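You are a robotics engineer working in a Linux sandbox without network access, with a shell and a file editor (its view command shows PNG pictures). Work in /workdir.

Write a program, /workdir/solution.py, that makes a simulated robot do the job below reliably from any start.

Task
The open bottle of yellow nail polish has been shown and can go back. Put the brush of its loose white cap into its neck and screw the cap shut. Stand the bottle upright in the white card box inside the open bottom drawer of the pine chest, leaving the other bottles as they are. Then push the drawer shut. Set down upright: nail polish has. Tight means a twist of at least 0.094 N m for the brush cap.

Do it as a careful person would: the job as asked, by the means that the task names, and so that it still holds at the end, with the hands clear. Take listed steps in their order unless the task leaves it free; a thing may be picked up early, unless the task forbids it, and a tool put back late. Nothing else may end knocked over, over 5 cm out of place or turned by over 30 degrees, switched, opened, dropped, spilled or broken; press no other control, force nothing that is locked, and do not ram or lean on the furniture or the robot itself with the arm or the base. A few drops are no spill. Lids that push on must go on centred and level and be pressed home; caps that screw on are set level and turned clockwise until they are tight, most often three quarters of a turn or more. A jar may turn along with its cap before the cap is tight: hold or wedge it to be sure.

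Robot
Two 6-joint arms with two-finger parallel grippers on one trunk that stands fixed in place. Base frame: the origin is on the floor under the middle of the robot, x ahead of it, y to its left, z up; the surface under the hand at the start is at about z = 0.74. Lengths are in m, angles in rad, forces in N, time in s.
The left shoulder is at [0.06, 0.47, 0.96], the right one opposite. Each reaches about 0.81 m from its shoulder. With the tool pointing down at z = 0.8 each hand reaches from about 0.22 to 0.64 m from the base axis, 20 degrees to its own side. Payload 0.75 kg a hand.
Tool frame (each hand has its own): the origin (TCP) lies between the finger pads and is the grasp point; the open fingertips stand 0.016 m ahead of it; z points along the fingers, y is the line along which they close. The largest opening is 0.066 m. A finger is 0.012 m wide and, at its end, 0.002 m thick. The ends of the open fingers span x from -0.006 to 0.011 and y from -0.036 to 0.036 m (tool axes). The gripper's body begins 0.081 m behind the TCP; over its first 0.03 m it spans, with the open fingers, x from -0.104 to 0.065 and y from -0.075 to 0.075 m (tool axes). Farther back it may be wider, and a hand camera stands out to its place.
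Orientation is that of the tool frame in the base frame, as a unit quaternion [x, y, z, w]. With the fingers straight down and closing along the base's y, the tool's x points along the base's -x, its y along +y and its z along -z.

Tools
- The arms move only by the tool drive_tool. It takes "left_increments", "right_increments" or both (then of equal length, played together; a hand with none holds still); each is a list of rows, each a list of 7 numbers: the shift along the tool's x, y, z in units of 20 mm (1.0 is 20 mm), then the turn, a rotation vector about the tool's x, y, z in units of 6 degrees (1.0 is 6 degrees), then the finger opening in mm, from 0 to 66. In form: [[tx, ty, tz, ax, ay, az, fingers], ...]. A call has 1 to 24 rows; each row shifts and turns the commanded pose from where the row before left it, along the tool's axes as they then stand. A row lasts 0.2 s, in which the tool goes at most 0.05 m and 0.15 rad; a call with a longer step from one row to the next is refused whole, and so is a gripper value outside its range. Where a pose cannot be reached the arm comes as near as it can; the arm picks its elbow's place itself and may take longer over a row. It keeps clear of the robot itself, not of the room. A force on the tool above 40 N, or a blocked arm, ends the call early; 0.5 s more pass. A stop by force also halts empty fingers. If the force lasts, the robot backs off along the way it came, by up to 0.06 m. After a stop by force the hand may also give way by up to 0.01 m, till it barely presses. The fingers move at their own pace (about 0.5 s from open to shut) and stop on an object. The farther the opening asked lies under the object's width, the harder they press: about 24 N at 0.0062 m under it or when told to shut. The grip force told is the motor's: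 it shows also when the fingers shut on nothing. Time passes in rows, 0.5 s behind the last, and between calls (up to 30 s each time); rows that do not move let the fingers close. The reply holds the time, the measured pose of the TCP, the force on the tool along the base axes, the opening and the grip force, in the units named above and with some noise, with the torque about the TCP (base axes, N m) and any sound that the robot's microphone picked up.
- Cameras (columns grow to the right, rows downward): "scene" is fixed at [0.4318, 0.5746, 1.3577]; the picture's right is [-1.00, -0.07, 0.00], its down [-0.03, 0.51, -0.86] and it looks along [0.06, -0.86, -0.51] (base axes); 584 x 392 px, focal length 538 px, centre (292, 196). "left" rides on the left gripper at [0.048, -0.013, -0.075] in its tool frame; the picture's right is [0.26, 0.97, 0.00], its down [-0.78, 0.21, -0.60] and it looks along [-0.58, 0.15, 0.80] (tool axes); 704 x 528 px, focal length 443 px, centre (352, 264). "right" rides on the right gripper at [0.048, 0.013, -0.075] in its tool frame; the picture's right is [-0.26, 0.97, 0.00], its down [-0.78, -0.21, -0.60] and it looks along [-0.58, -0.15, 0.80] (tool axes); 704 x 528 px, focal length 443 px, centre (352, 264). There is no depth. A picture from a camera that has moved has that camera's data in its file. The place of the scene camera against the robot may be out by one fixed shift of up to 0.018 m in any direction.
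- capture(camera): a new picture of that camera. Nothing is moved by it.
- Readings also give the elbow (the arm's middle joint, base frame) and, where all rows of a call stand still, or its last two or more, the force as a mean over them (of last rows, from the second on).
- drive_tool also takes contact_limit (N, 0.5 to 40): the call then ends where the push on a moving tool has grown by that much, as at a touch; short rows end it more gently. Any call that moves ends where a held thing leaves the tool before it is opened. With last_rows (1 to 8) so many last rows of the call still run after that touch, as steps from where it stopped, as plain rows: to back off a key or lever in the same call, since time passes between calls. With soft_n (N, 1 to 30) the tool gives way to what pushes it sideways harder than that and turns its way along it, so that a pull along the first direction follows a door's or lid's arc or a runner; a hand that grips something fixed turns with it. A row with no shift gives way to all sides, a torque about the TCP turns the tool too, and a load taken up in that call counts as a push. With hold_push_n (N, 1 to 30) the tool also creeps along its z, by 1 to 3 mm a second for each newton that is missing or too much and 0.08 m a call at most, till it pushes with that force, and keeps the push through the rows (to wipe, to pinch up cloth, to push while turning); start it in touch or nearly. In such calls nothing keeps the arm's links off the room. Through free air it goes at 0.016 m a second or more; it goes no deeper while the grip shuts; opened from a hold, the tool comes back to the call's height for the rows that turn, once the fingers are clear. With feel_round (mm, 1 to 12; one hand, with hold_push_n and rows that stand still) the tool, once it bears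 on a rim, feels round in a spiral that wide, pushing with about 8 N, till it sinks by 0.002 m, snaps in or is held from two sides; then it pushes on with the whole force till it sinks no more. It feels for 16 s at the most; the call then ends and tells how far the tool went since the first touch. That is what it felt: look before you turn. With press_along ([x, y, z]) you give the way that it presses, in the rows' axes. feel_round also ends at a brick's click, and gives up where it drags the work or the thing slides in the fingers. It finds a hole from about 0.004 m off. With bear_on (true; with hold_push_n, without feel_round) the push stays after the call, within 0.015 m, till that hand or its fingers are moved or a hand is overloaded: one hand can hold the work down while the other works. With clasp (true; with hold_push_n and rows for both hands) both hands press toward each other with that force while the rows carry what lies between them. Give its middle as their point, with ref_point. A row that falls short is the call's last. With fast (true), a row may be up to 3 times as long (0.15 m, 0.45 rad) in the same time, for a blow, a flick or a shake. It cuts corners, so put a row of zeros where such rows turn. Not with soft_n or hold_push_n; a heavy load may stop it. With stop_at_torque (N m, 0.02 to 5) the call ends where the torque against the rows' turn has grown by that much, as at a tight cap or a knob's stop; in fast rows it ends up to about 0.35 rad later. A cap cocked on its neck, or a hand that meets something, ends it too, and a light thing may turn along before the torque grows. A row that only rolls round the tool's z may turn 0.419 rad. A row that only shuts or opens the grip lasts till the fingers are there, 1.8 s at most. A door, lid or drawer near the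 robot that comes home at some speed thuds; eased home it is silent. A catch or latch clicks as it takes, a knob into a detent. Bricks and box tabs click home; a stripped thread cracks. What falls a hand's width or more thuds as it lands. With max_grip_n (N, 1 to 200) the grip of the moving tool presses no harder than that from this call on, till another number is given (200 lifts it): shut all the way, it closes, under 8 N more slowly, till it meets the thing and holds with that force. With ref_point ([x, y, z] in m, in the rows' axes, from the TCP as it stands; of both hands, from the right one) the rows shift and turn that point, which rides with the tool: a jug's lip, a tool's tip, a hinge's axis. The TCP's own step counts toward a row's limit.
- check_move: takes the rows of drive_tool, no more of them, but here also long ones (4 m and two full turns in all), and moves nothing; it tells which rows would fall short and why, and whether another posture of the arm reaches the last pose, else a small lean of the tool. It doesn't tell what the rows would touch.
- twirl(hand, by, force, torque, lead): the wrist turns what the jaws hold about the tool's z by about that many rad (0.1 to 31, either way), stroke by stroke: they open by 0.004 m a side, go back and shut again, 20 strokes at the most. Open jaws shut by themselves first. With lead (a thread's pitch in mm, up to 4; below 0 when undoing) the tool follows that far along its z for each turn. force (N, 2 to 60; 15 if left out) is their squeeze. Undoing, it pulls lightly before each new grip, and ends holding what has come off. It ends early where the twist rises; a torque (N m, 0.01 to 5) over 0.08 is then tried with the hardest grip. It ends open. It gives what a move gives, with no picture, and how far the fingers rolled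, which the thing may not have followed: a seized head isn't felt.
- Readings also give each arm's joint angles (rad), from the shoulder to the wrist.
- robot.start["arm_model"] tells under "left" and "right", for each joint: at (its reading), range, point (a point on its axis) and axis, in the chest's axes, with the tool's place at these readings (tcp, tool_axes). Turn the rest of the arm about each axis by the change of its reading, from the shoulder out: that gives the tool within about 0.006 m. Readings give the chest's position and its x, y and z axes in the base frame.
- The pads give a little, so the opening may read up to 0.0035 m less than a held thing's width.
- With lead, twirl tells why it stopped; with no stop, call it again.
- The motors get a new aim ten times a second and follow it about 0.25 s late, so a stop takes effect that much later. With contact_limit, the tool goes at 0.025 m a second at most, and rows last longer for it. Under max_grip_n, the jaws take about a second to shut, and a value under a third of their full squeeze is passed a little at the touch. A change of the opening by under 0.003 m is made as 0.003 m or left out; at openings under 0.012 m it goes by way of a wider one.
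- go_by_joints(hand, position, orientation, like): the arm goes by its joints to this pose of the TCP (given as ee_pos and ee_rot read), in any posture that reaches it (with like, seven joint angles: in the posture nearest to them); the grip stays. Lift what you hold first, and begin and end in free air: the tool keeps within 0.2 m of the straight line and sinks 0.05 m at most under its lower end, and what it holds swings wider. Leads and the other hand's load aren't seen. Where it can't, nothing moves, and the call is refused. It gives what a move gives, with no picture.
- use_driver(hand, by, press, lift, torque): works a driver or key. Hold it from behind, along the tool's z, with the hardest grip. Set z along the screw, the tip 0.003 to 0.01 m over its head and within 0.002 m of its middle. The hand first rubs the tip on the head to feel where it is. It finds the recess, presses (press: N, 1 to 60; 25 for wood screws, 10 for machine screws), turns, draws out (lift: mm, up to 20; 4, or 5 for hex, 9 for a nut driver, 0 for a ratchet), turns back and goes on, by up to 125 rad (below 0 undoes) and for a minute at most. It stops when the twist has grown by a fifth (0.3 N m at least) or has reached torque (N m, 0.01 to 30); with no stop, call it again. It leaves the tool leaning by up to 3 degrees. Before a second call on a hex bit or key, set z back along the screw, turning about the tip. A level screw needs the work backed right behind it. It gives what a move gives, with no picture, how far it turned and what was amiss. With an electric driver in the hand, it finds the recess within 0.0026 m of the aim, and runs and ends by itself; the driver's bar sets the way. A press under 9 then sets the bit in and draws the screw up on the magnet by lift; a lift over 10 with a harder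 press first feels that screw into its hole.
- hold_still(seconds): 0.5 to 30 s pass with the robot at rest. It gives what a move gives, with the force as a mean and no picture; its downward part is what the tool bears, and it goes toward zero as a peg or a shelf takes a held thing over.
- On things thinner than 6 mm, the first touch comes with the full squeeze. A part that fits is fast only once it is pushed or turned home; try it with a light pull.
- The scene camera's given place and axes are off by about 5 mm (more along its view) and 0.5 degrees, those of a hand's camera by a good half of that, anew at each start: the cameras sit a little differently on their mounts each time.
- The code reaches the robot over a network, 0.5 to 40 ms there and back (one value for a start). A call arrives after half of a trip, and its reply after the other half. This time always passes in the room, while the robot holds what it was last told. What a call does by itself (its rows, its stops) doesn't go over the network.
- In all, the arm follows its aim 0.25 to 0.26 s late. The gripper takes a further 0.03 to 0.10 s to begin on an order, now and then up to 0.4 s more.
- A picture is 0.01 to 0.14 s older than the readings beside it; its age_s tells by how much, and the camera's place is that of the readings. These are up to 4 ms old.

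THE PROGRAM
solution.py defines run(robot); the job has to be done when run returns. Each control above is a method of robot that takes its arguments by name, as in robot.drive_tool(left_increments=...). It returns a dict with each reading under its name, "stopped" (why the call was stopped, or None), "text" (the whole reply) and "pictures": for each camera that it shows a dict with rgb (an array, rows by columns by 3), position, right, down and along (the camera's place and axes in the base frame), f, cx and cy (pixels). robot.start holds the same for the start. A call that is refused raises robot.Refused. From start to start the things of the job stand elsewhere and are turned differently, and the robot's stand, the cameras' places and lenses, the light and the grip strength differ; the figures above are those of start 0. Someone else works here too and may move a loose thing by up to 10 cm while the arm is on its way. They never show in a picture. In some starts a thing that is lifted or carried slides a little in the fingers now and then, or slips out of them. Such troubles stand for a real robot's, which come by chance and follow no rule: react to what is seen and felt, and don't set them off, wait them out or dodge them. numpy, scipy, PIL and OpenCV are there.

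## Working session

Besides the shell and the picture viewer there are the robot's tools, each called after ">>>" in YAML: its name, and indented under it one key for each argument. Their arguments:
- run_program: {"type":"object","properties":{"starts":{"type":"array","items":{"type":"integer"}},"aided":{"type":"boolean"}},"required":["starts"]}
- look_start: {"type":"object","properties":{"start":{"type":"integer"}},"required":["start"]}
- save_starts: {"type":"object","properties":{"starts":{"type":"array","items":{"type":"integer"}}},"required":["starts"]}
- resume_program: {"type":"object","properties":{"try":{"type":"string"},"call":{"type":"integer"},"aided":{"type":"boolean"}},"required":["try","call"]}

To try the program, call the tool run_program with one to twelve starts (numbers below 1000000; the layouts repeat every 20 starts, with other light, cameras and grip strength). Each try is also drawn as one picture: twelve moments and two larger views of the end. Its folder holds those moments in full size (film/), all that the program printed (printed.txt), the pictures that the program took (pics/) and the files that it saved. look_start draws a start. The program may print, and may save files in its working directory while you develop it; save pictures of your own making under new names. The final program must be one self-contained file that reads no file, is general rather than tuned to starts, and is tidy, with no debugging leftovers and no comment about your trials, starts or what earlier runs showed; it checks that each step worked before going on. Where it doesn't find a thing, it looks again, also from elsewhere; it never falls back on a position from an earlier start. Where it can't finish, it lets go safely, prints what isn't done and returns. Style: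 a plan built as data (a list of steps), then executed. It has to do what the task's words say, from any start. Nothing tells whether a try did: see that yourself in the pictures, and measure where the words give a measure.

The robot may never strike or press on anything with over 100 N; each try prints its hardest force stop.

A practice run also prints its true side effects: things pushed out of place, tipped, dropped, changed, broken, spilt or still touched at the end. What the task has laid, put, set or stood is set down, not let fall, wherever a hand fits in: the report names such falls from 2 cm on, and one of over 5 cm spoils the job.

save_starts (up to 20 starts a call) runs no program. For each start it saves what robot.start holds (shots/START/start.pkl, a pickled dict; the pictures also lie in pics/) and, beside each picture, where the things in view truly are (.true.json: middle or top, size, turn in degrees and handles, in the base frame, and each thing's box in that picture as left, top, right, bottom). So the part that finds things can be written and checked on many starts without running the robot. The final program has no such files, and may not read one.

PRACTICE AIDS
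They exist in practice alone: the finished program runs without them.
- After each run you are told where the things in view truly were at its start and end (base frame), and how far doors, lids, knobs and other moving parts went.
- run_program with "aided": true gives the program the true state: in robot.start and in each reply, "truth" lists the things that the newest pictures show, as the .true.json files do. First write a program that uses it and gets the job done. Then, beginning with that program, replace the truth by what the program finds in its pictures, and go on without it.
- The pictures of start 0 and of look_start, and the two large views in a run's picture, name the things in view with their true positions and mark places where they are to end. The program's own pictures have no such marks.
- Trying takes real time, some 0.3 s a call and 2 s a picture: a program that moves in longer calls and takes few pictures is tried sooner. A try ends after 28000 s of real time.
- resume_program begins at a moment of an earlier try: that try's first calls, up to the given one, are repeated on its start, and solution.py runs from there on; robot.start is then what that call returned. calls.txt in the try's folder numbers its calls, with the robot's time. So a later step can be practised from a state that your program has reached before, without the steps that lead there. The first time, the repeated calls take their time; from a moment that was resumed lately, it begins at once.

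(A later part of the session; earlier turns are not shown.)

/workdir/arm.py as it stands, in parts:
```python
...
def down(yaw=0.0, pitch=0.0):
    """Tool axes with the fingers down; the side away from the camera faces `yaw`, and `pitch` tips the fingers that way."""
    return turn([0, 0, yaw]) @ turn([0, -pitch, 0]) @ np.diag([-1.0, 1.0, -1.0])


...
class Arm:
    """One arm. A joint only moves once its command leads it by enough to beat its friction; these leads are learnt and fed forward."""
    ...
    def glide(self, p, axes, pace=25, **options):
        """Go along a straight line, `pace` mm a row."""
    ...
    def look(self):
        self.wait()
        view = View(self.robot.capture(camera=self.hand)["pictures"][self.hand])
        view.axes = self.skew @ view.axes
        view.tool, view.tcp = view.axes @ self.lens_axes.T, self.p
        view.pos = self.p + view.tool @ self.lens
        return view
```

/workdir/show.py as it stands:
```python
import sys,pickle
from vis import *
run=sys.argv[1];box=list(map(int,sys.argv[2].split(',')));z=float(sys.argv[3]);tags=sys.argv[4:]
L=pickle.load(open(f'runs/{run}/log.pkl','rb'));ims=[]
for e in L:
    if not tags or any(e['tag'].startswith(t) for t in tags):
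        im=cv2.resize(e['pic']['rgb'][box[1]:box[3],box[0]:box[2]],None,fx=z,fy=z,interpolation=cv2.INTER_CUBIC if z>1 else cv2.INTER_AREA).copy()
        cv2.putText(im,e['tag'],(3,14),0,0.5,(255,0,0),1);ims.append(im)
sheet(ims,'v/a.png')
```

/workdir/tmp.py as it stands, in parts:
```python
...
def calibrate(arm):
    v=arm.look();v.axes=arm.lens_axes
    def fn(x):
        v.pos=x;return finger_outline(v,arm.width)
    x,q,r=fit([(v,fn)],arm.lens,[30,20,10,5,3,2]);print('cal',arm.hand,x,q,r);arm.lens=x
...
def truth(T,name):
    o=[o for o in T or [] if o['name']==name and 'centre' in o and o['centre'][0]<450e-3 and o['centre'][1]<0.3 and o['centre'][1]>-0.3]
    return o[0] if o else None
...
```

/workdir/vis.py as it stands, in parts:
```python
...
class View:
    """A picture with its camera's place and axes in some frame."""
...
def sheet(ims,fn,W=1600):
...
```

>>> resume_program:
  try: "016_start7"
  call: 183
  aided: true

```text
start 7: the program ran to its end; ended at 346 s after 55 calls; force stops 1, the hardest at 40 N; side effects: polish lemon is still touched; polish lemon/cap is still touched; picture: runs/017_start7/film.png
truly, at the start (base frame, m): nail polish bottle middle [0.277, -0.081, 0.765], turned 40.0 degrees; white card box top [0.535, -0.202, 0.802], turned -93.0 degrees; bottom drawer middle [0.643, -0.248, 0.831], slid to 0.253 (shut 0.0, open 0.27); brush cap middle [0.33, 0.0, 0.769], turned -90.0 degrees; brush cap middle [0.517, -0.279, 0.84], turned -94.0 degrees; swatch plate middle [0.45, 0.04, 0.745], turned -90.0 degrees; brush cap middle [0.545, -0.271, 0.84], turned -94.0 degrees; brush cap middle [0.545, -0.362, 0.836], turned -60.0 degrees; nail polish bottle middle [0.517, -0.279, 0.827], turned -94.0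 degrees; brush cap middle [0.552, -0.125, 0.84], turned -94.0 degrees; nail polish bottle middle [0.545, -0.271, 0.827], turned -94.0 degrees; brush cap middle [0.592, -0.266, 0.843], turned -98.0 degrees; brush cap middle [0.581, -0.319, 0.833], turned -120.0 degrees; buffing block middle [0.53, 0.04, 0.752], turned -86.0 degrees; brush cap middle [0.589, -0.294, 0.833], turned -50.0 degrees; brush cap middle [0.605, -0.239, 0.843], turned -90.0 degrees
truly, at the end (base frame, m): nail polish bottle middle [0.303, 0.0, 0.906], turned 84.0 degrees; white card box top [0.535, -0.202, 0.802], turned -93.0 degrees; bottom drawer middle [0.643, -0.248, 0.831], slid to 0.253 (shut 0.0, open 0.27); brush cap middle [0.303, 0.001, 0.919], turned -143.0 degrees; swatch plate middle [0.45, 0.04, 0.745], turned -90.0 degrees; brush cap middle [0.552, -0.125, 0.84], turned -94.0 degrees; nail polish bottle middle [0.552, -0.125, 0.827], turned -94.0 degrees; card box middle [0.535, -0.202, 0.818], turned -93.0 degrees; brush cap middle [0.601, -0.153, 0.843], turned -105.0 degrees; brush cap middle [0.616, -0.122, 0.843], turned -70.0 degrees; nail polish bottle middle [0.601, -0.153, 0.824], turned -105.0 degrees; brush cap middle [0.517, -0.279, 0.84], turned -94.0 degrees; brush cap middle [0.611, -0.182, 0.843], turned -85.0 degrees; brush cap middle [0.595, -0.211, 0.843], turned -80.0 degrees; nail polish bottle middle [0.517, -0.279, 0.827], turned -94.0 degrees; brush cap middle [0.545, -0.271, 0.84], turned -94.0 degrees
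truly, parts that move: bottom drawer slides from 0 (shut) to 270 (open) mm: 253 at the start, 253 to 253 on the way, 253 at the end; nail dryer switch turns from -11 (shut) to 11 (open) degrees: -11 at the start, -11 to -11 on the way, -11 at the end; mix key slides from 0 (shut) to 2 (open) mm: -0 at the start, -0 to -0 on the way, -0 at the end
0.0167 g20.9 q6 -1.965 [([0.301, -0.003, 0.909], 89.0, 0), ([0.301, -0.003, 0.922], -132.0, 0)]
cw 138.0 21 clock: 328.1 | stops so far: 1, the hardest at 40 N p[298.8   0.4 939.1] F[6.4, 11.3, 4.9] T[-0.36, 0.15, 0.24] w0.0167 g20.8 q6 -1.925 [([0.301, -0.003, 0.908], 89.0, 0), ([0.301, -0.003, 0.922], -133.0, 0)]
cw 135.0 16 clock: 329.6 | stops so far: 1, the hardest at 40 N p[298.8   0.5 938.9] F[6.0, 11.5, 5.5] T[-0.33, 0.22, 0.24] w0.0167 g20.8 q6 -1.852 [([0.301, -0.003, 0.908], 88.0, 0), ([0.3, -0.003, 0.921], -137.0, 0)]
cw 133.0 27 clock: 331.1 | stops so far: 1, the hardest at 40 N p[299.    0.2 938.5] F[-0.2, -0.9, 0.9] T[-0.11, -0.09, 0.3] w0.0167 g21.6 q6 -1.758 [([0.3, -0.003, 0.908], 87.0, 0), ([0.3, -0.003, 0.921], -140.0, 0)]
cw 133.0 17 clock: 332.6 | stops so far: 1, the hardest at 40 N p[300.3   0.  938.5] F[3.5, 7.0, 4.1] T[-0.44, 0.04, 0.21] w0.0163 g20.5 q6 -1.625 [([0.3, -0.003, 0.908], 87.0, 0), ([0.3, -0.003, 0.921], -140.0, 0)]
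cw 133.0 12 clock: 334.4 | stops so far: 1, the hardest at 40 N p[301.3  -0.9 938.1] F[0.9, -0.4, 1.3] T[-0.2, 0.12, 0.15] w0.0161 g21.1 q6 -1.457 [([0.301, -0.002, 0.908], 87.0, 1), ([0.301, -0.002, 0.921], -140.0, 1)]
cw 133.0 17 clock: 335.9 | stops so far: 1, the hardest at 40 N p[301.4  -0.8 937.9] F[4.3, 8.1, 5.8] T[-0.41, 0.16, 0.2] w0.0161 g20.7 q6 -1.445 [([0.301, -0.002, 0.908], 87.0, 1), ([0.301, -0.002, 0.921], -140.0, 1)]
cw 133.0 21 clock: 337.4 | stops so far: 1, the hardest at 40 N p[301.7  -1.  937.6] F[5.4, 9.2, 5.7] T[-0.44, 0.18, 0.26] w0.016 g21.0 q6 -1.405 [([0.301, -0.002, 0.907], 87.0, 1), ([0.301, -0.002, 0.92], -140.0, 0)]
cw 133.0 19 clock: 338.9 | stops so far: 1, the hardest at 40 N p[302.2  -1.4 937.4] F[6.2, 10.3, 6.1] T[-0.4, 0.21, 0.22] w0.0158 g20.9 q6 -1.335 [([0.301, -0.002, 0.907], 87.0, 1), ([0.301, -0.002, 0.92], -140.0, 1)]
cw 132.0 22 clock: 340.4 | stops so far: 1, the hardest at 40 N p[302.7  -1.7 936.9] F[7.4, 12.1, 6.6] T[-0.38, 0.21, 0.27] w0.0154 g21.3 q6 -1.236 [([0.302, -0.001, 0.906], 87.0, 1), ([0.301, -0.001, 0.919], -141.0, 1)]
cw 133.0 16 clock: 341.9 | stops so far: 1, the hardest at 40 N p[303.   -2.  936.7] F[4.8, 9.3, 6.7] T[-0.42, 0.17, 0.23] w0.0148 g20.8 q6 -1.103 [([0.302, -0.001, 0.906], 84.0, 1), ([0.302, 0.0, 0.919], -143.0, 1)]
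cw 133.0 16 clock: 343.7 | stops so far: 1, the hardest at 40 N p[303.5  -2.8 936.7] F[2.2, 1.2, 3.9] T[-0.25, 0.14, 0.24] w0.0141 g20.6 q6 -0.939 [([0.303, 0.0, 0.906], 84.0, 2), ([0.303, 0.001, 0.919], -143.0, 2)]
```

```bash
cd /workdir; ls runs | tail -2; cut -c1-240 runs/017_start7/printed.txt
```

```text
016_start7
017_start7
cal left [ 49.71 -11.93 -75.35] 0.8625 0.2635174044187021
-0.6941745714395479 {'name': 'nail polish bottle', 'centre': [0.266, -0.088, 0.765], 'size': [0.026, 0.026, 0.05], 'yaw': -125.0, 'tilt': 0, 'foot_top_z': [0.74, 0.79]}
want 3.0582833203482607
  settle 1 True [-0.1 -0.9 -2. ] [ -3   3 -41   2 -12   3  -4   6  -6   2  -8   5]
clock: 283.8 | stops so far: 1, the hardest at 40 N p[300.1   0.9 942. ] F[4.9, 10.0, 4.6] T[-0.33, 0.1, -0.02] w0.0167 g20.8 q6 -1.976 [([0.302, -0.003, 0.912], 90.0, 0), ([0.302, -0.003, 0.925], -131.0, 0)]
[ 0.63  0.54  2.29 -0.96 -1.39 -2.89]
  settle 2 True [-0.2 -0.3  0.5] [ -4   5 -28   5 -13  11  -3   6  -7   3  -5   5]
yellow at [313.78   0.   913.38] clock: 304.2 | stops so far: 1, the hardest at 40 N p[300.1  86.4 899.4] F[1.6, 0.8, -0.4] T[-0.31, -0.01, -0.23] w0.0659 g0.0 q6 -2.885 [([0.301, -0.004, 0.909], 90.0, 0), ([0.301, -0.004, 0.922], -131.0, 0
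  settle 1 True [ 0.48 -0.3   0.78] [ -3   3 -28   0 -13  11  -1   4  -7   1  -5   5]
yellow at [310.98   0.   913.35] clock: 308.9 | stops so far: 1, the hardest at 40 N p[313.2  46.3 905.6] F[-1.1, 0.6, 3.2] T[0.39, -0.04, 0.09] w0.0659 g0.0 q6 -2.813 [([0.301, -0.004, 0.909], 90.0, 0), ([0.301, -0.004, 0.922], -131.0, 0)]
  settle 1 True [-0.12 -0.1   0.45] [ -3   3 -28  -3 -13  11  -1   2  -6   2  -5   5]
yellow at [310.27   0.   912.38] clock: 313.1 | stops so far: 1, the hardest at 40 N p[311.1  21.1 905.8] F[2.2, -0.2, 0.9] T[0.06, -0.02, -0.09] w0.0659 g0.1 q6 -2.803 [([0.301, -0.004, 0.909], 90.0, 0), ([0.301, -0.004, 0.922], -131.0, 0)
  settle 2 True [-0.03 -0.8   0.08] [ -3   2 -28  -5 -13  11  -1  -1  -7   2  -5   5]
yellow at [309.5    0.   912.42] clock: 318.7 | stops so far: 1, the hardest at 40 N p[310.3   6.8 905. ] F[0.4, 1.6, -0.4] T[-0.37, 0.01, -0.02] w0.0659 g0.1 q6 -2.789 [([0.301, -0.004, 0.909], 90.0, 0), ([0.301, -0.004, 0.922], -131.0, 0)
  settle 2 True [-0.5   0.   -0.18] [ -3   2 -28  -5 -12  11  -4  -1  -7   1  -5   5]
clock: 323.1 | stops so far: 1, the hardest at 40 N p[310.3   6.1 905.3] F[2.2, -1.9, 2.3] T[0.45, 0.03, -0.01] w0.0247 g20.7 q6 -2.798 [([0.301, -0.004, 0.909], 90.0, 0), ([0.301, -0.004, 0.922], -131.0, 0)]
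clock: 323.1 | stops so far: 1, the hardest at 40 N p[299.1   0.1 939.6] F[0.3, 0.7, -0.5] T[-0.06, 0.03, 0.01] w0.0167 g21.3 q6 -1.976 [([0.301, -0.004, 0.909], 90.0, 0), ([0.301, -0.004, 0.922], -131.0, 0)]
KEPT at call 39
cw 139.0 20 clock: 326.6 | stops so far: 1, the hardest at 40 N p[298.8   0.2 939.4] F[6.5, 10.4, 4.1] T[-0.4, 0.11, 0.25] w0.0167 g20.9 q6 -1.965 [([0.301, -0.003, 0.909], 89.0, 0), ([0.301, -0.003, 0.922], -132.0, 0)]
cw 138.0 21 clock: 328.1 | stops so far: 1, the hardest at 40 N p[298.8   0.4 939.1] F[6.4, 11.3, 4.9] T[-0.36, 0.15, 0.24] w0.0167 g20.8 q6 -1.925 [([0.301, -0.003, 0.908], 89.0, 0), ([0.301, -0.003, 0.922], -133.0, 0)]
cw 135.0 16 clock: 329.6 | stops so far: 1, the hardest at 40 N p[298.8   0.5 938.9] F[6.0, 11.5, 5.5] T[-0.33, 0.22, 0.24] w0.0167 g20.8 q6 -1.852 [([0.301, -0.003, 0.908], 88.0, 0), ([0.3, -0.003, 0.921], -137.0, 0)]
cw 133.0 27 clock: 331.1 | stops so far: 1, the hardest at 40 N p[299.    0.2 938.5] F[-0.2, -0.9, 0.9] T[-0.11, -0.09, 0.3] w0.0167 g21.6 q6 -1.758 [([0.3, -0.003, 0.908], 87.0, 0), ([0.3, -0.003, 0.921], -140.0, 0)]
cw 133.0 17 clock: 332.6 | stops so far: 1, the hardest at 40 N p[300.3   0.  938.5] F[3.5, 7.0, 4.1] T[-0.44, 0.04, 0.21] w0.0163 g20.5 q6 -1.625 [([0.3, -0.003, 0.908], 87.0, 0), ([0.3, -0.003, 0.921], -140.0, 0)]
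cw 133.0 12 clock: 334.4 | stops so far: 1, the hardest at 40 N p[301.3  -0.9 938.1] F[0.9, -0.4, 1.3] T[-0.2, 0.12, 0.15] w0.0161 g21.1 q6 -1.457 [([0.301, -0.002, 0.908], 87.0, 1), ([0.301, -0.002, 0.921], -140.0, 1)]
cw 133.0 17 clock: 335.9 | stops so far: 1, the hardest at 40 N p[301.4  -0.8 937.9] F[4.3, 8.1, 5.8] T[-0.41, 0.16, 0.2] w0.0161 g20.7 q6 -1.445 [([0.301, -0.002, 0.908], 87.0, 1), ([0.301, -0.002, 0.921], -140.0, 1)]
cw 133.0 21 clock: 337.4 | stops so far: 1, the hardest at 40 N p[301.7  -1.  937.6] F[5.4, 9.2, 5.7] T[-0.44, 0.18, 0.26] w0.016 g21.0 q6 -1.405 [([0.301, -0.002, 0.907], 87.0, 1), ([0.301, -0.002, 0.92], -140.0, 0)]
cw 133.0 19 clock: 338.9 | stops so far: 1, the hardest at 40 N p[302.2  -1.4 937.4] F[6.2, 10.3, 6.1] T[-0.4, 0.21, 0.22] w0.0158 g20.9 q6 -1.335 [([0.301, -0.002, 0.907], 87.0, 1), ([0.301, -0.002, 0.92], -140.0, 1)]
cw 132.0 22 clock: 340.4 | stops so far: 1, the hardest at 40 N p[302.7  -1.7 936.9] F[7.4, 12.1, 6.6] T[-0.38, 0.21, 0.27] w0.0154 g21.3 q6 -1.236 [([0.302, -0.001, 0.906], 87.0, 1), ([0.301, -0.001, 0.919], -141.0, 1)]
cw 133.0 16 clock: 341.9 | stops so far: 1, the hardest at 40 N p[303.   -2.  936.7] F[4.8, 9.3, 6.7] T[-0.42, 0.17, 0.23] w0.0148 g20.8 q6 -1.103 [([0.302, -0.001, 0.906], 84.0, 1), ([0.302, 0.0, 0.919], -143.0, 1)]
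cw 133.0 16 clock: 343.7 | stops so far: 1, the hardest at 40 N p[303.5  -2.8 936.7] F[2.2, 1.2, 3.9] T[-0.25, 0.14, 0.24] w0.0141 g20.6 q6 -0.939 [([0.303, 0.0, 0.906], 84.0, 2), ([0.303, 0.001, 0.919], -143.0, 2)]
```

```bash
cd /workdir
python show.py 017_start7 0,0,704,528 0.75
```

```text
(no output)
```

View /workdir/v/a.png

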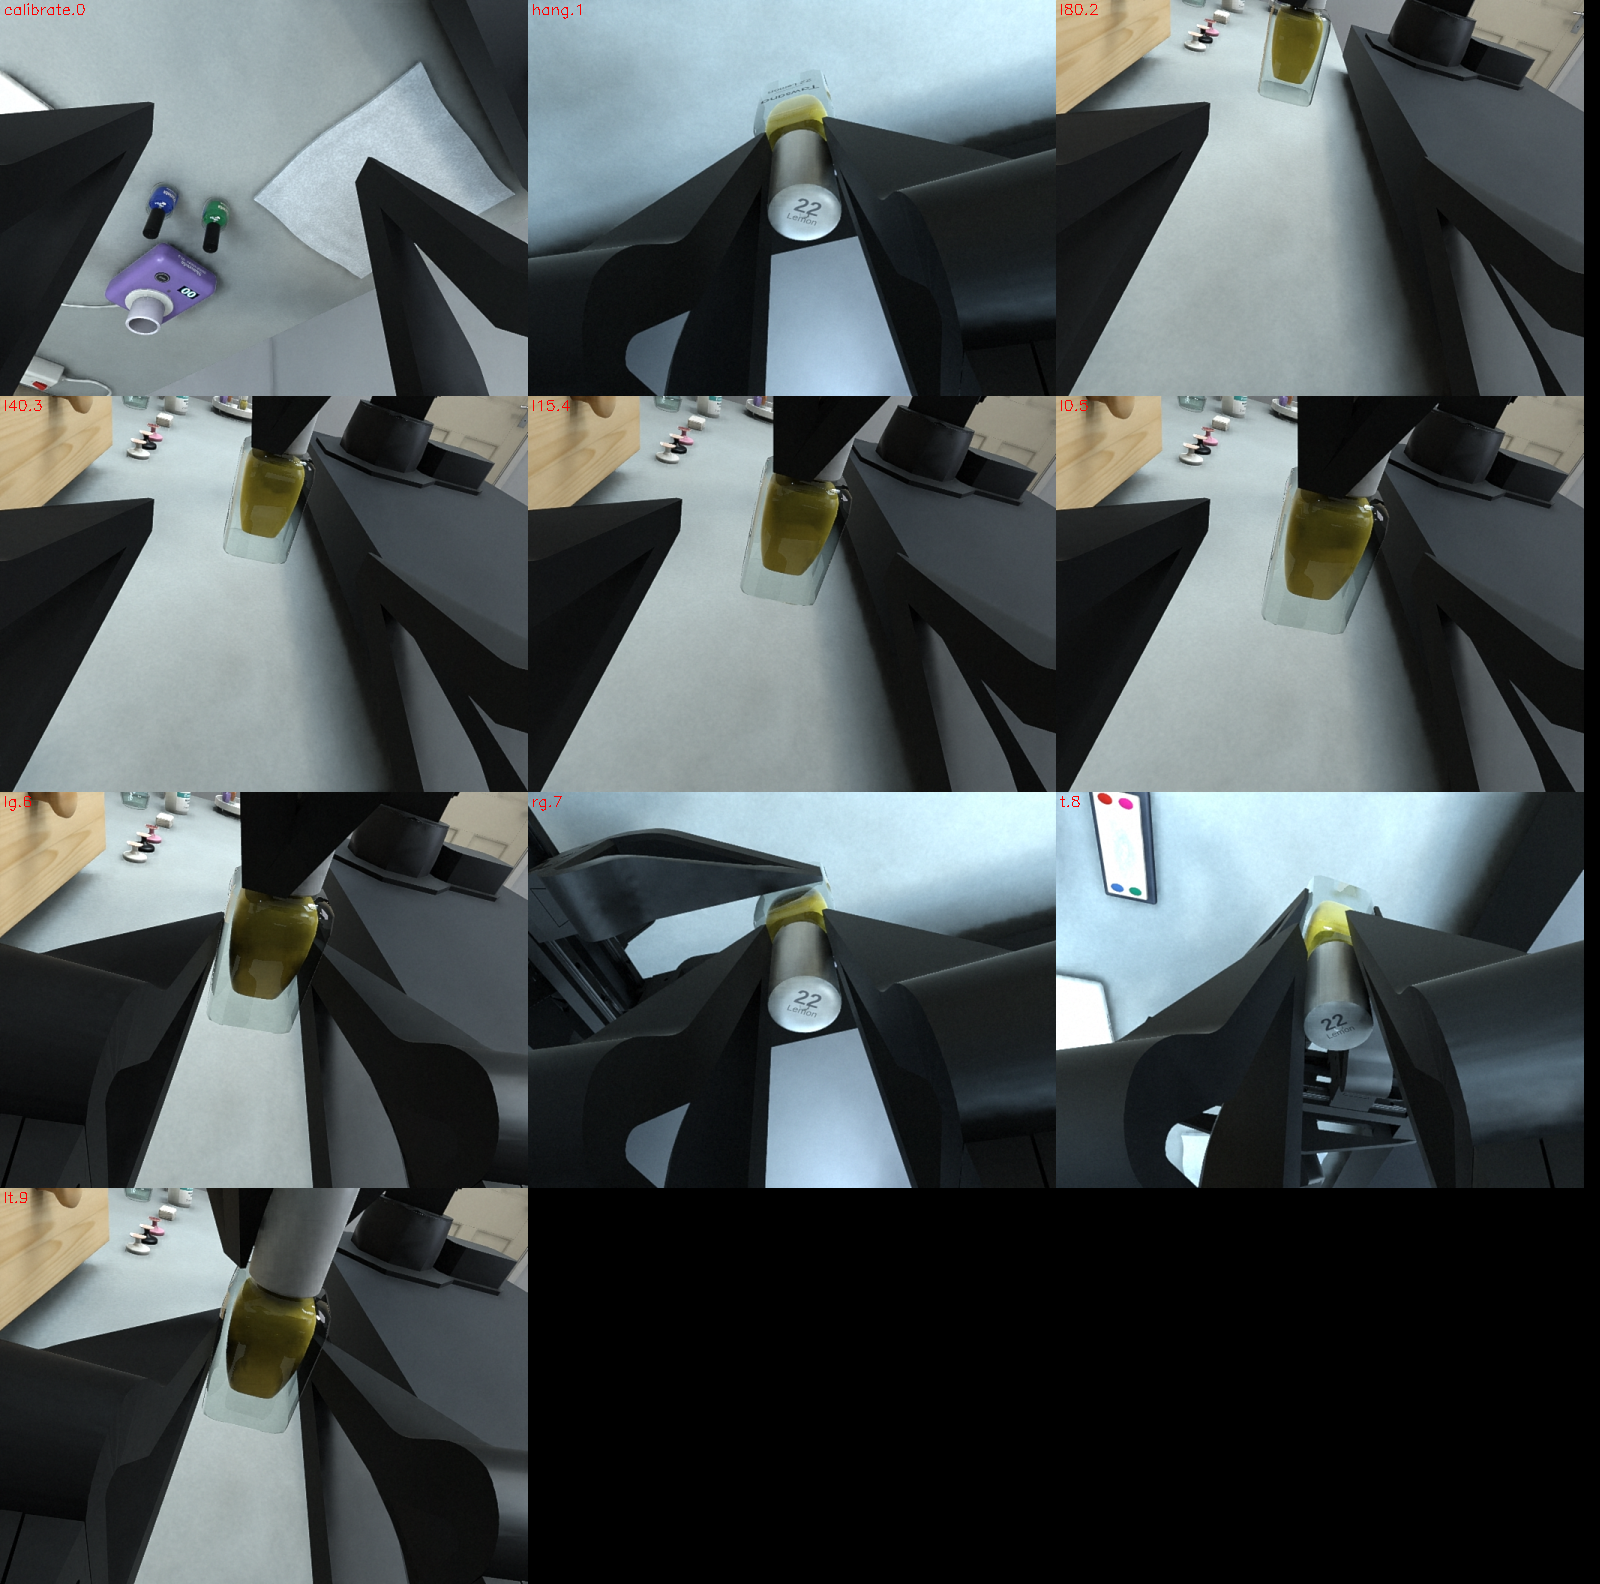

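```bash
cd /workdir && cat > e14.py <<'E'
def main(robot):
    L=Arm(robot,'left');R=Arm(robot,'right');s=int(__import__('os').getcwd().split('start')[-1])%20
    import json
    T=json.load(open(f'/workdir/shots/{s}/pics/000_scene.true.json'))['things']
    b=np.array(truth(T,'nail polish bottle')['centre'])*1000;k=np.array([o for o in T if o['name']=='bottom drawer'][0]['handles'][0])*1000
    def go(A,p,D,tag):
        try: A.glide(np.array(p,float),D,pace=40);A.look(tag)
        except Trouble as e: print(tag,e)
    go(L,[270,300,1000],down(-1.0),'L0')
    go(R,[300,-170,1050],down(1.57,-0.2),'T1');calibrate(R)
    go(R,[300,-100,950],down(1.57,-0.1),'T2')
    go(R,[400,-330,1100],down(1.57,-0.2),'D1')
    go(R,[330,-240,1100],down(0,-0.1),'D2')
    go(R,k+[75,-60,170],down(1.57,-0.1),'B1')
    go(R,k+[80,46,130],down(1.57,0),'B2')
    go(R,k+[80,46,130],down(0,0),'B3')
    go(R,k+[-100,46,150],down(0,0),'F1')
    go(R,[b[0],b[1],1000],down(1.57),'b')
    if s in(4,0):
        for yaw in(-1,0,1,2,3): go(R,b+[0,0,95],down(yaw),f'y{yaw}')
        for yaw,pt in((3,-0.3),(2,0.4),(1,0.4),(1,0.8)):
            D=down(yaw,pt);go(R,b+[0,0,10]-D[:,2]*70,D,f'p{yaw}')
        go(R,b+[0,0,200],down(1),'up')
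E
cat vis.py arm.py tmp.py dev.py e14.py > solution.py
```

```text
(no output)
```

>>> run_program:
  starts: [4,0,10,2]
  aided: true

```text
start 4: the program ran to its end; ended at 93 s after 64 calls; force stops 0; side effects: none; picture: runs/018_start4/film.png
truly, at the start (base frame, m): nail polish bottle middle [0.231, -0.069, 0.765], turned -34.0 degrees; bottom drawer middle [0.643, -0.297, 0.831], slid to 0.253 (shut 0.0, open 0.27); brush cap middle [0.33, -0.05, 0.769], turned -90.0 degrees; swatch plate middle [0.45, -0.01, 0.745], turned -90.0 degrees; brush cap middle [0.517, -0.329, 0.84], turned -94.0 degrees; buffing block middle [0.53, -0.01, 0.752], turned -86.0 degrees; brush cap middle [0.552, -0.175, 0.84], turned -94.0 degrees; brush cap middle [0.545, -0.321, 0.84], turned -94.0 degrees; brush cap middle [0.545, -0.412, 0.836], turned -60.0 degrees; nail polish bottle middle [0.552, -0.175, 0.827], turned -94.0 degrees; nail polish bottle middle [0.545, -0.321, 0.827], turned -94.0 degrees; brush cap middle [0.592, -0.316, 0.843], turned -98.0 degrees; brush cap middle [0.581, -0.369, 0.833], turned -120.0 degrees; brush cap middle [0.589, -0.344, 0.833], turned -50.0 degrees; brush cap middle [0.595, -0.26, 0.843], turned -80.0 degrees; brush cap middle [0.605, -0.289, 0.843], turned -90.0 degrees
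truly, at the end (base frame, m): nail polish bottle middle [0.231, -0.069, 0.765], turned -34.0 degrees; bottom drawer middle [0.643, -0.297, 0.831], slid to 0.253 (shut 0.0, open 0.27); brush cap middle [0.33, -0.05, 0.769], turned -90.0 degrees; swatch plate middle [0.45, -0.01, 0.745], turned -90.0 degrees; brush cap middle [0.46, 0.37, 0.779], turned -90.0 degrees; brush cap middle [0.49, 0.315, 0.779], turned -90.0 degrees; settled polish bottle middle [0.46, 0.37, 0.765], turned -90.0 degrees; face cloth middle [0.302, 0.488, 0.743], its own corners [[0.18, 0.59, 0.744], [0.198, 0.374, 0.743], [0.417, 0.39, 0.743], [0.4, 0.607, 0.743]], 100% lying open; buffing block middle [0.53, -0.01, 0.752], turned -86.0 degrees; settled polish bottle middle [0.49, 0.315, 0.765], turned -90.0 degrees; brush cap middle [0.552, -0.175, 0.84], turned -94.0 degrees; nail polish bottle middle [0.552, -0.175, 0.827], turned -94.0 degrees; mix key middle [0.573, 0.386, 0.78], slid to -0.0 (shut 0.0, open 0.002); card box middle [0.536, -0.252, 0.818], turned -93.0 degrees; brush cap middle [0.616, -0.172, 0.843], turned -70.0 degrees; brush cap middle [0.601, -0.203, 0.843], turned -105.0 degrees
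truly, parts that move: bottom drawer slides from 0 (shut) to 270 (open) mm: 253 at the start, 253 to 253 on the way, 253 at the end; mix key slides from 0 (shut) to 2 (open) mm: -0 at the start, -0 to -0 on the way, -0 at the end; dryer fan turns from 0 (shut) to 360 (open) degrees: 0 at the start, 0 to 0 on the way, 0 at the end
cal right [ 44.84  12.58 -74.63] 0.7667211428284645 0.2338467731748911

start 0: the program ran to its end; ended at 93 s after 64 calls; force stops 0; side effects: none; picture: runs/018_start0/film.png
truly, at the start (base frame, m): nail polish bottle middle [0.3, -0.036, 0.765], turned 10.0 degrees; bottom drawer middle [0.643, -0.248, 0.831], slid to 0.253 (shut 0.0, open 0.27); brush cap middle [0.33, 0.0, 0.769], turned -90.0 degrees; swatch plate middle [0.45, 0.04, 0.745], turned -90.0 degrees; brush cap middle [0.517, -0.279, 0.84], turned -94.0 degrees; buffing block middle [0.53, 0.04, 0.752], turned -86.0 degrees; brush cap middle [0.545, -0.271, 0.84], turned -94.0 degrees; nail polish bottle middle [0.517, -0.279, 0.827], turned -94.0 degrees; brush cap middle [0.545, -0.362, 0.836], turned -60.0 degrees; nail polish bottle middle [0.545, -0.271, 0.827], turned -94.0 degrees; brush cap middle [0.616, -0.122, 0.843], turned -70.0 degrees; card box middle [0.535, -0.202, 0.818], turned -93.0 degrees; brush cap middle [0.601, -0.153, 0.843], turned -105.0 degrees; brush cap middle [0.592, -0.266, 0.843], turned -98.0 degrees; brush cap middle [0.581, -0.319, 0.833], turned -120.0 degrees; brush cap middle [0.589, -0.294, 0.833], turned -50.0 degrees
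truly, at the end (base frame, m): nail polish bottle middle [0.3, -0.036, 0.765], turned 10.0 degrees; bottom drawer middle [0.643, -0.248, 0.831], slid to 0.253 (shut 0.0, open 0.27); brush cap middle [0.33, 0.0, 0.769], turned -90.0 degrees; swatch plate middle [0.45, 0.04, 0.745], turned -90.0 degrees; buffing block middle [0.53, 0.04, 0.752], turned -86.0 degrees; brush cap middle [0.46, 0.42, 0.779], turned -90.0 degrees; brush cap middle [0.49, 0.365, 0.779], turned -90.0 degrees; card box middle [0.535, -0.202, 0.818], turned -93.0 degrees; settled polish bottle middle [0.46, 0.42, 0.765], turned -90.0 degrees; brush cap middle [0.601, -0.153, 0.843], turned -105.0 degrees; brush cap middle [0.616, -0.122, 0.843], turned -70.0 degrees; settled polish bottle middle [0.49, 0.365, 0.765], turned -90.0 degrees; brush cap middle [0.517, -0.279, 0.84], turned -94.0 degrees; brush cap middle [0.611, -0.182, 0.843], turned -85.0 degrees; face cloth middle [0.302, 0.538, 0.743], its own corners [[0.18, 0.64, 0.744], [0.198, 0.424, 0.743], [0.417, 0.44, 0.743], [0.4, 0.657, 0.743]], 100% lying open; brush cap middle [0.595, -0.211, 0.843], turned -80.0 degrees
truly, parts that move: bottom drawer slides from 0 (shut) to 270 (open) mm: 253 at the start, 253 to 253 on the way, 253 at the end
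cal right [ 47.66  15.75 -79.23] 0.9026731808980306 0.2097145896623377

start 10: the program ran to its end; ended at 46 s after 34 calls; force stops 0; side effects: none; picture: runs/018_start10/film.png
truly, at the start (base frame, m): nail polish bottle middle [0.351, 0.004, 0.765], turned -72.0 degrees; white card box top [0.485, -0.202, 0.802], turned -93.0 degrees; bottom drawer middle [0.593, -0.248, 0.831], slid to 0.253 (shut 0.0, open 0.27); brush cap middle [0.495, -0.362, 0.836], turned -60.0 degrees; brush cap middle [0.467, -0.279, 0.84], turned -94.0 degrees; brush cap middle [0.495, -0.271, 0.84], turned -94.0 degrees; brush cap middle [0.531, -0.319, 0.833], turned -120.0 degrees; brush cap middle [0.544, -0.362, 0.833], turned -90.0 degrees; brush cap middle [0.539, -0.294, 0.833], turned -50.0 degrees; brush cap middle [0.542, -0.266, 0.843], turned -98.0 degrees; brush cap middle [0.557, -0.313, 0.833], turned -90.0 degrees; nail polish bottle middle [0.495, -0.362, 0.823], turned -60.0 degrees; brush cap middle [0.576, -0.344, 0.834], turned -90.0 degrees; nail polish bottle middle [0.467, -0.279, 0.827], turned -94.0 degrees; nail polish bottle middle [0.495, -0.271, 0.827], turned -94.0 degrees; nail polish bottle middle [0.531, -0.319, 0.822], turned -120.0 degrees
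truly, at the end (base frame, m): nail polish bottle middle [0.351, 0.004, 0.765], turned -72.0 degrees; white card box top [0.485, -0.202, 0.802], turned -93.0 degrees; bottom drawer middle [0.593, -0.248, 0.831], slid to 0.253 (shut 0.0, open 0.27); brush cap middle [0.28, 0.0, 0.769], turned -90.0 degrees; brush cap middle [0.502, -0.125, 0.84], turned -94.0 degrees; swatch plate middle [0.4, 0.04, 0.745], turned -90.0 degrees; brush cap middle [0.44, 0.365, 0.779], turned -90.0 degrees; brush cap middle [0.41, 0.42, 0.779], turned -90.0 degrees; buffing block middle [0.48, 0.04, 0.752], turned -86.0 degrees; brush cap middle [0.566, -0.122, 0.843], turned -70.0 degrees; brush cap middle [0.551, -0.153, 0.843], turned -105.0 degrees; settled polish bottle middle [0.44, 0.365, 0.765], turned -90.0 degrees; settled polish bottle middle [0.41, 0.42, 0.765], turned -90.0 degrees; card box middle [0.485, -0.202, 0.818], turned -93.0 degrees; brush cap middle [0.561, -0.182, 0.843], turned -85.0 degrees; nail polish bottle middle [0.551, -0.153, 0.824], turned -105.0 degrees
truly, parts that move: bottom drawer slides from 0 (shut) to 270 (open) mm: 253 at the start, 253 to 253 on the way, 253 at the end
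cal right [ 47.7   13.95 -72.05] 0.8975516967785854 0.17367645632860013

start 2: the program ran to its end; ended at 41 s after 31 calls; force stops 0; side effects: none; picture: runs/018_start2/film.png
truly, at the start (base frame, m): nail polish bottle middle [0.275, 0.09, 0.765], turned 34.0 degrees; white card box top [0.485, -0.152, 0.802], turned -93.0 degrees; bottom drawer middle [0.593, -0.198, 0.831], slid to 0.253 (shut 0.0, open 0.27); brush cap middle [0.28, 0.05, 0.769], turned -90.0 degrees; brush cap middle [0.467, -0.229, 0.84], turned -94.0 degrees; brush cap middle [0.495, -0.221, 0.84], turned -94.0 degrees; nail polish bottle middle [0.467, -0.229, 0.827], turned -94.0 degrees; brush cap middle [0.502, -0.075, 0.84], turned -94.0 degrees; brush cap middle [0.495, -0.312, 0.836], turned -60.0 degrees; nail polish bottle middle [0.495, -0.221, 0.827], turned -94.0 degrees; brush cap middle [0.542, -0.216, 0.843], turned -98.0 degrees; card box middle [0.485, -0.152, 0.818], turned -93.0 degrees; brush cap middle [0.545, -0.161, 0.843], turned -80.0 degrees; brush cap middle [0.555, -0.189, 0.843], turned -90.0 degrees; brush cap middle [0.539, -0.244, 0.833], turned -50.0 degrees; brush cap middle [0.531, -0.269, 0.833], turned -120.0 degrees
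truly, at the end (base frame, m): nail polish bottle middle [0.275, 0.09, 0.765], turned 34.0 degrees; white card box top [0.485, -0.152, 0.802], turned -93.0 degrees; bottom drawer middle [0.593, -0.198, 0.831], slid to 0.253 (shut 0.0, open 0.27); brush cap middle [0.467, -0.229, 0.84], turned -94.0 degrees; brush cap middle [0.495, -0.221, 0.84], turned -94.0 degrees; nail polish bottle middle [0.467, -0.229, 0.827], turned -94.0 degrees; brush cap middle [0.502, -0.075, 0.84], turned -94.0 degrees; card box middle [0.485, -0.152, 0.818], turned -93.0 degrees; nail polish bottle middle [0.495, -0.221, 0.827], turned -94.0 degrees; brush cap middle [0.545, -0.161, 0.843], turned -80.0 degrees; brush cap middle [0.542, -0.216, 0.843], turned -98.0 degrees; brush cap middle [0.495, -0.312, 0.836], turned -60.0 degrees; brush cap middle [0.44, 0.415, 0.779], turned -90.0 degrees; brush cap middle [0.555, -0.189, 0.843], turned -90.0 degrees; brush cap middle [0.551, -0.103, 0.843], turned -105.0 degrees; brush cap middle [0.539, -0.244, 0.833], turned -50.0 degrees
truly, parts that move: bottom drawer slides from 0 (shut) to 270 (open) mm: 253 at the start, 253 to 253 on the way, 253 at the end
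cal right [ 49.8   12.6  -74.98] 0.8282572671150168 0.23437758971598013
b the right hand does not reach [ 275.   90. 1000.]
```

```bash
cd /workdir; python show.py 018_start4 0,0,704,528 0.75 L T D B F
```

```text
(no output)
```

View /workdir/v/a.png

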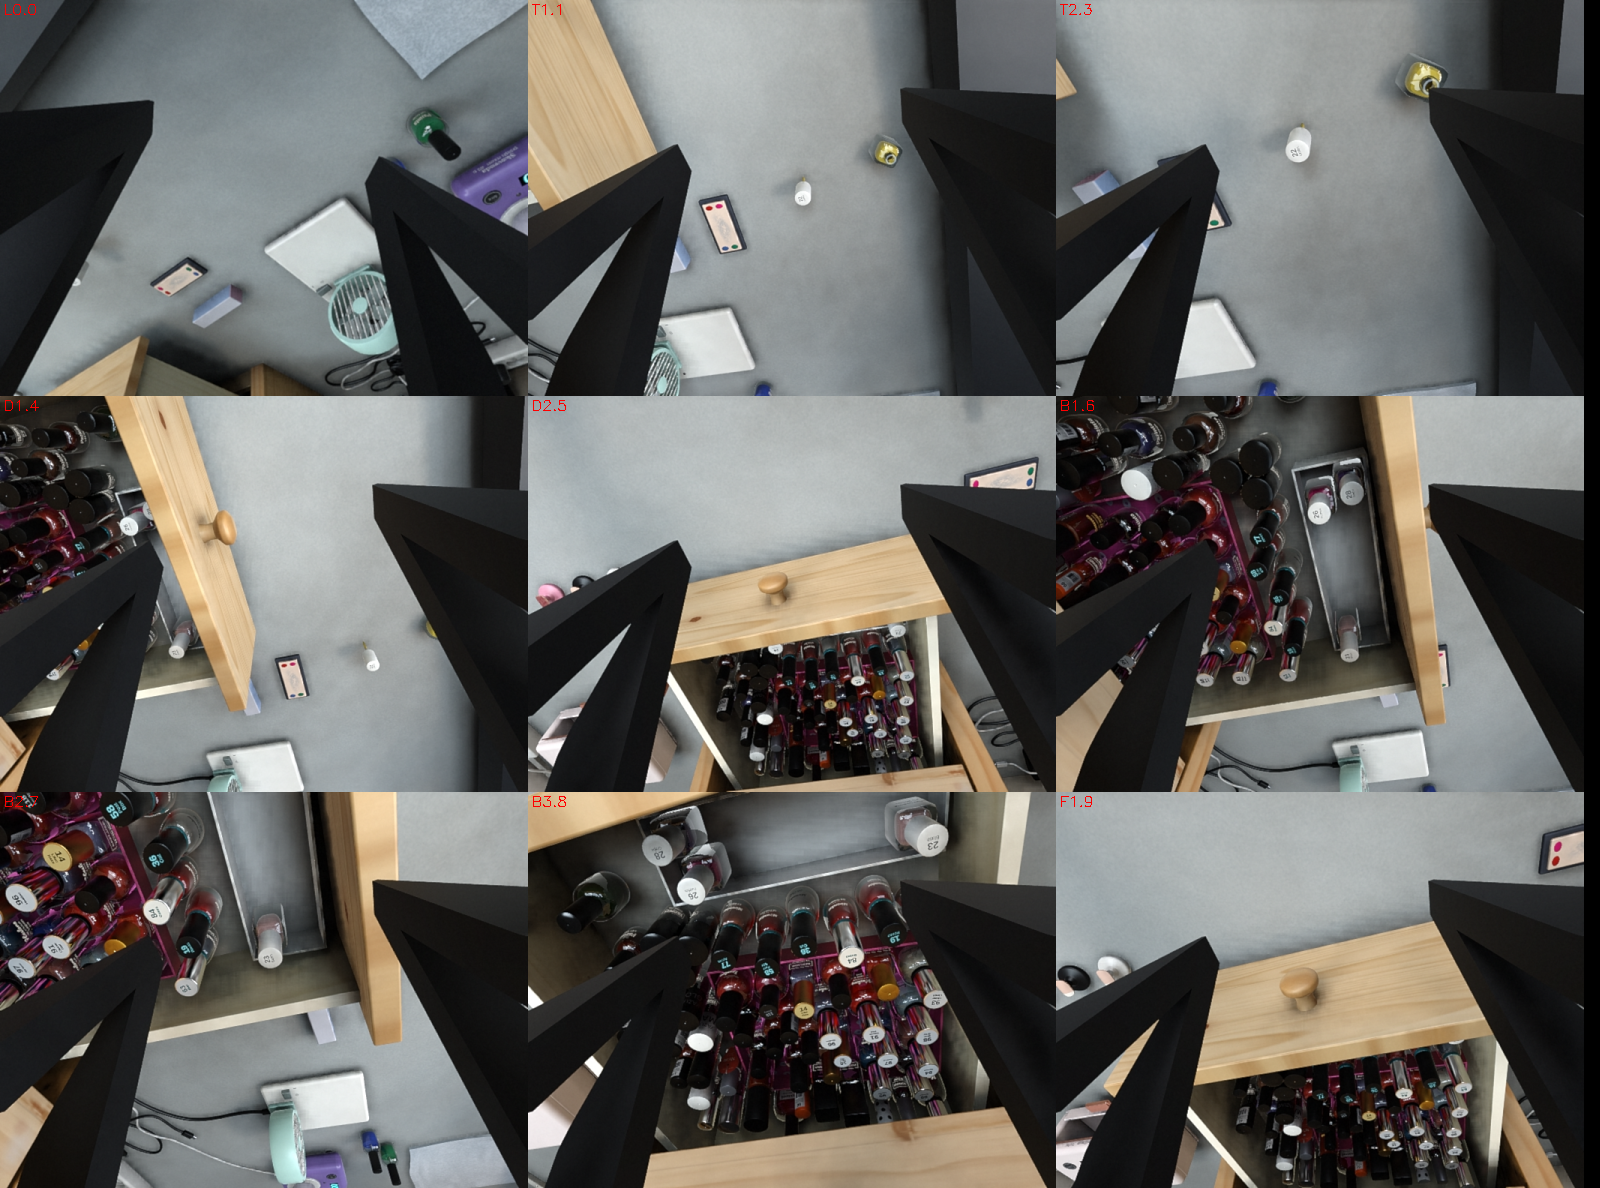

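```bash
cd /workdir
cat > crops.py <<'E'
import sys,pickle
from vis import *
def load(run,tags):
    out=[]
    for e in pickle.load(open(f'runs/{run}/log.pkl','rb')):
        if not tags or any(e['tag'].startswith(t) for t in tags):
            v=View(e['pic'],e['pos'],e['axes']);v.tag=e['tag'];v.truth=e['truth'];v.tool=e['tool'];v.tcp=e['tcp'];v.width=e['width'];v.e=e;out.append(v)
    return out
E
python - <<'E'
from crops import *
ims=[]
for run in('018_start4','018_start0'):
  for v in load(run,['y','p']):
    im=v.img;y=np.minimum(im[...,0],im[...,1])-im[...,2]
    m=(y>45)&(im[...,1]>0.85*im[...,0]);lab,n=ni.label(m);k=np.argmax(ni.sum(m,lab,range(1,n+1)))+1
    c=np.array(ni.center_of_mass(lab==k)).astype(int)
    P=np.pad(v.rgb,((80,80),(80,80),(0,0)))
    ims.append(cv2.resize(P[c[0]:c[0]+150,c[1]+20:c[1]+140],None,fx=2.65,fy=2.65,interpolation=cv2.INTER_CUBIC))
sheet(ims,'v/a.png')
E
```

```text
(no output)
```

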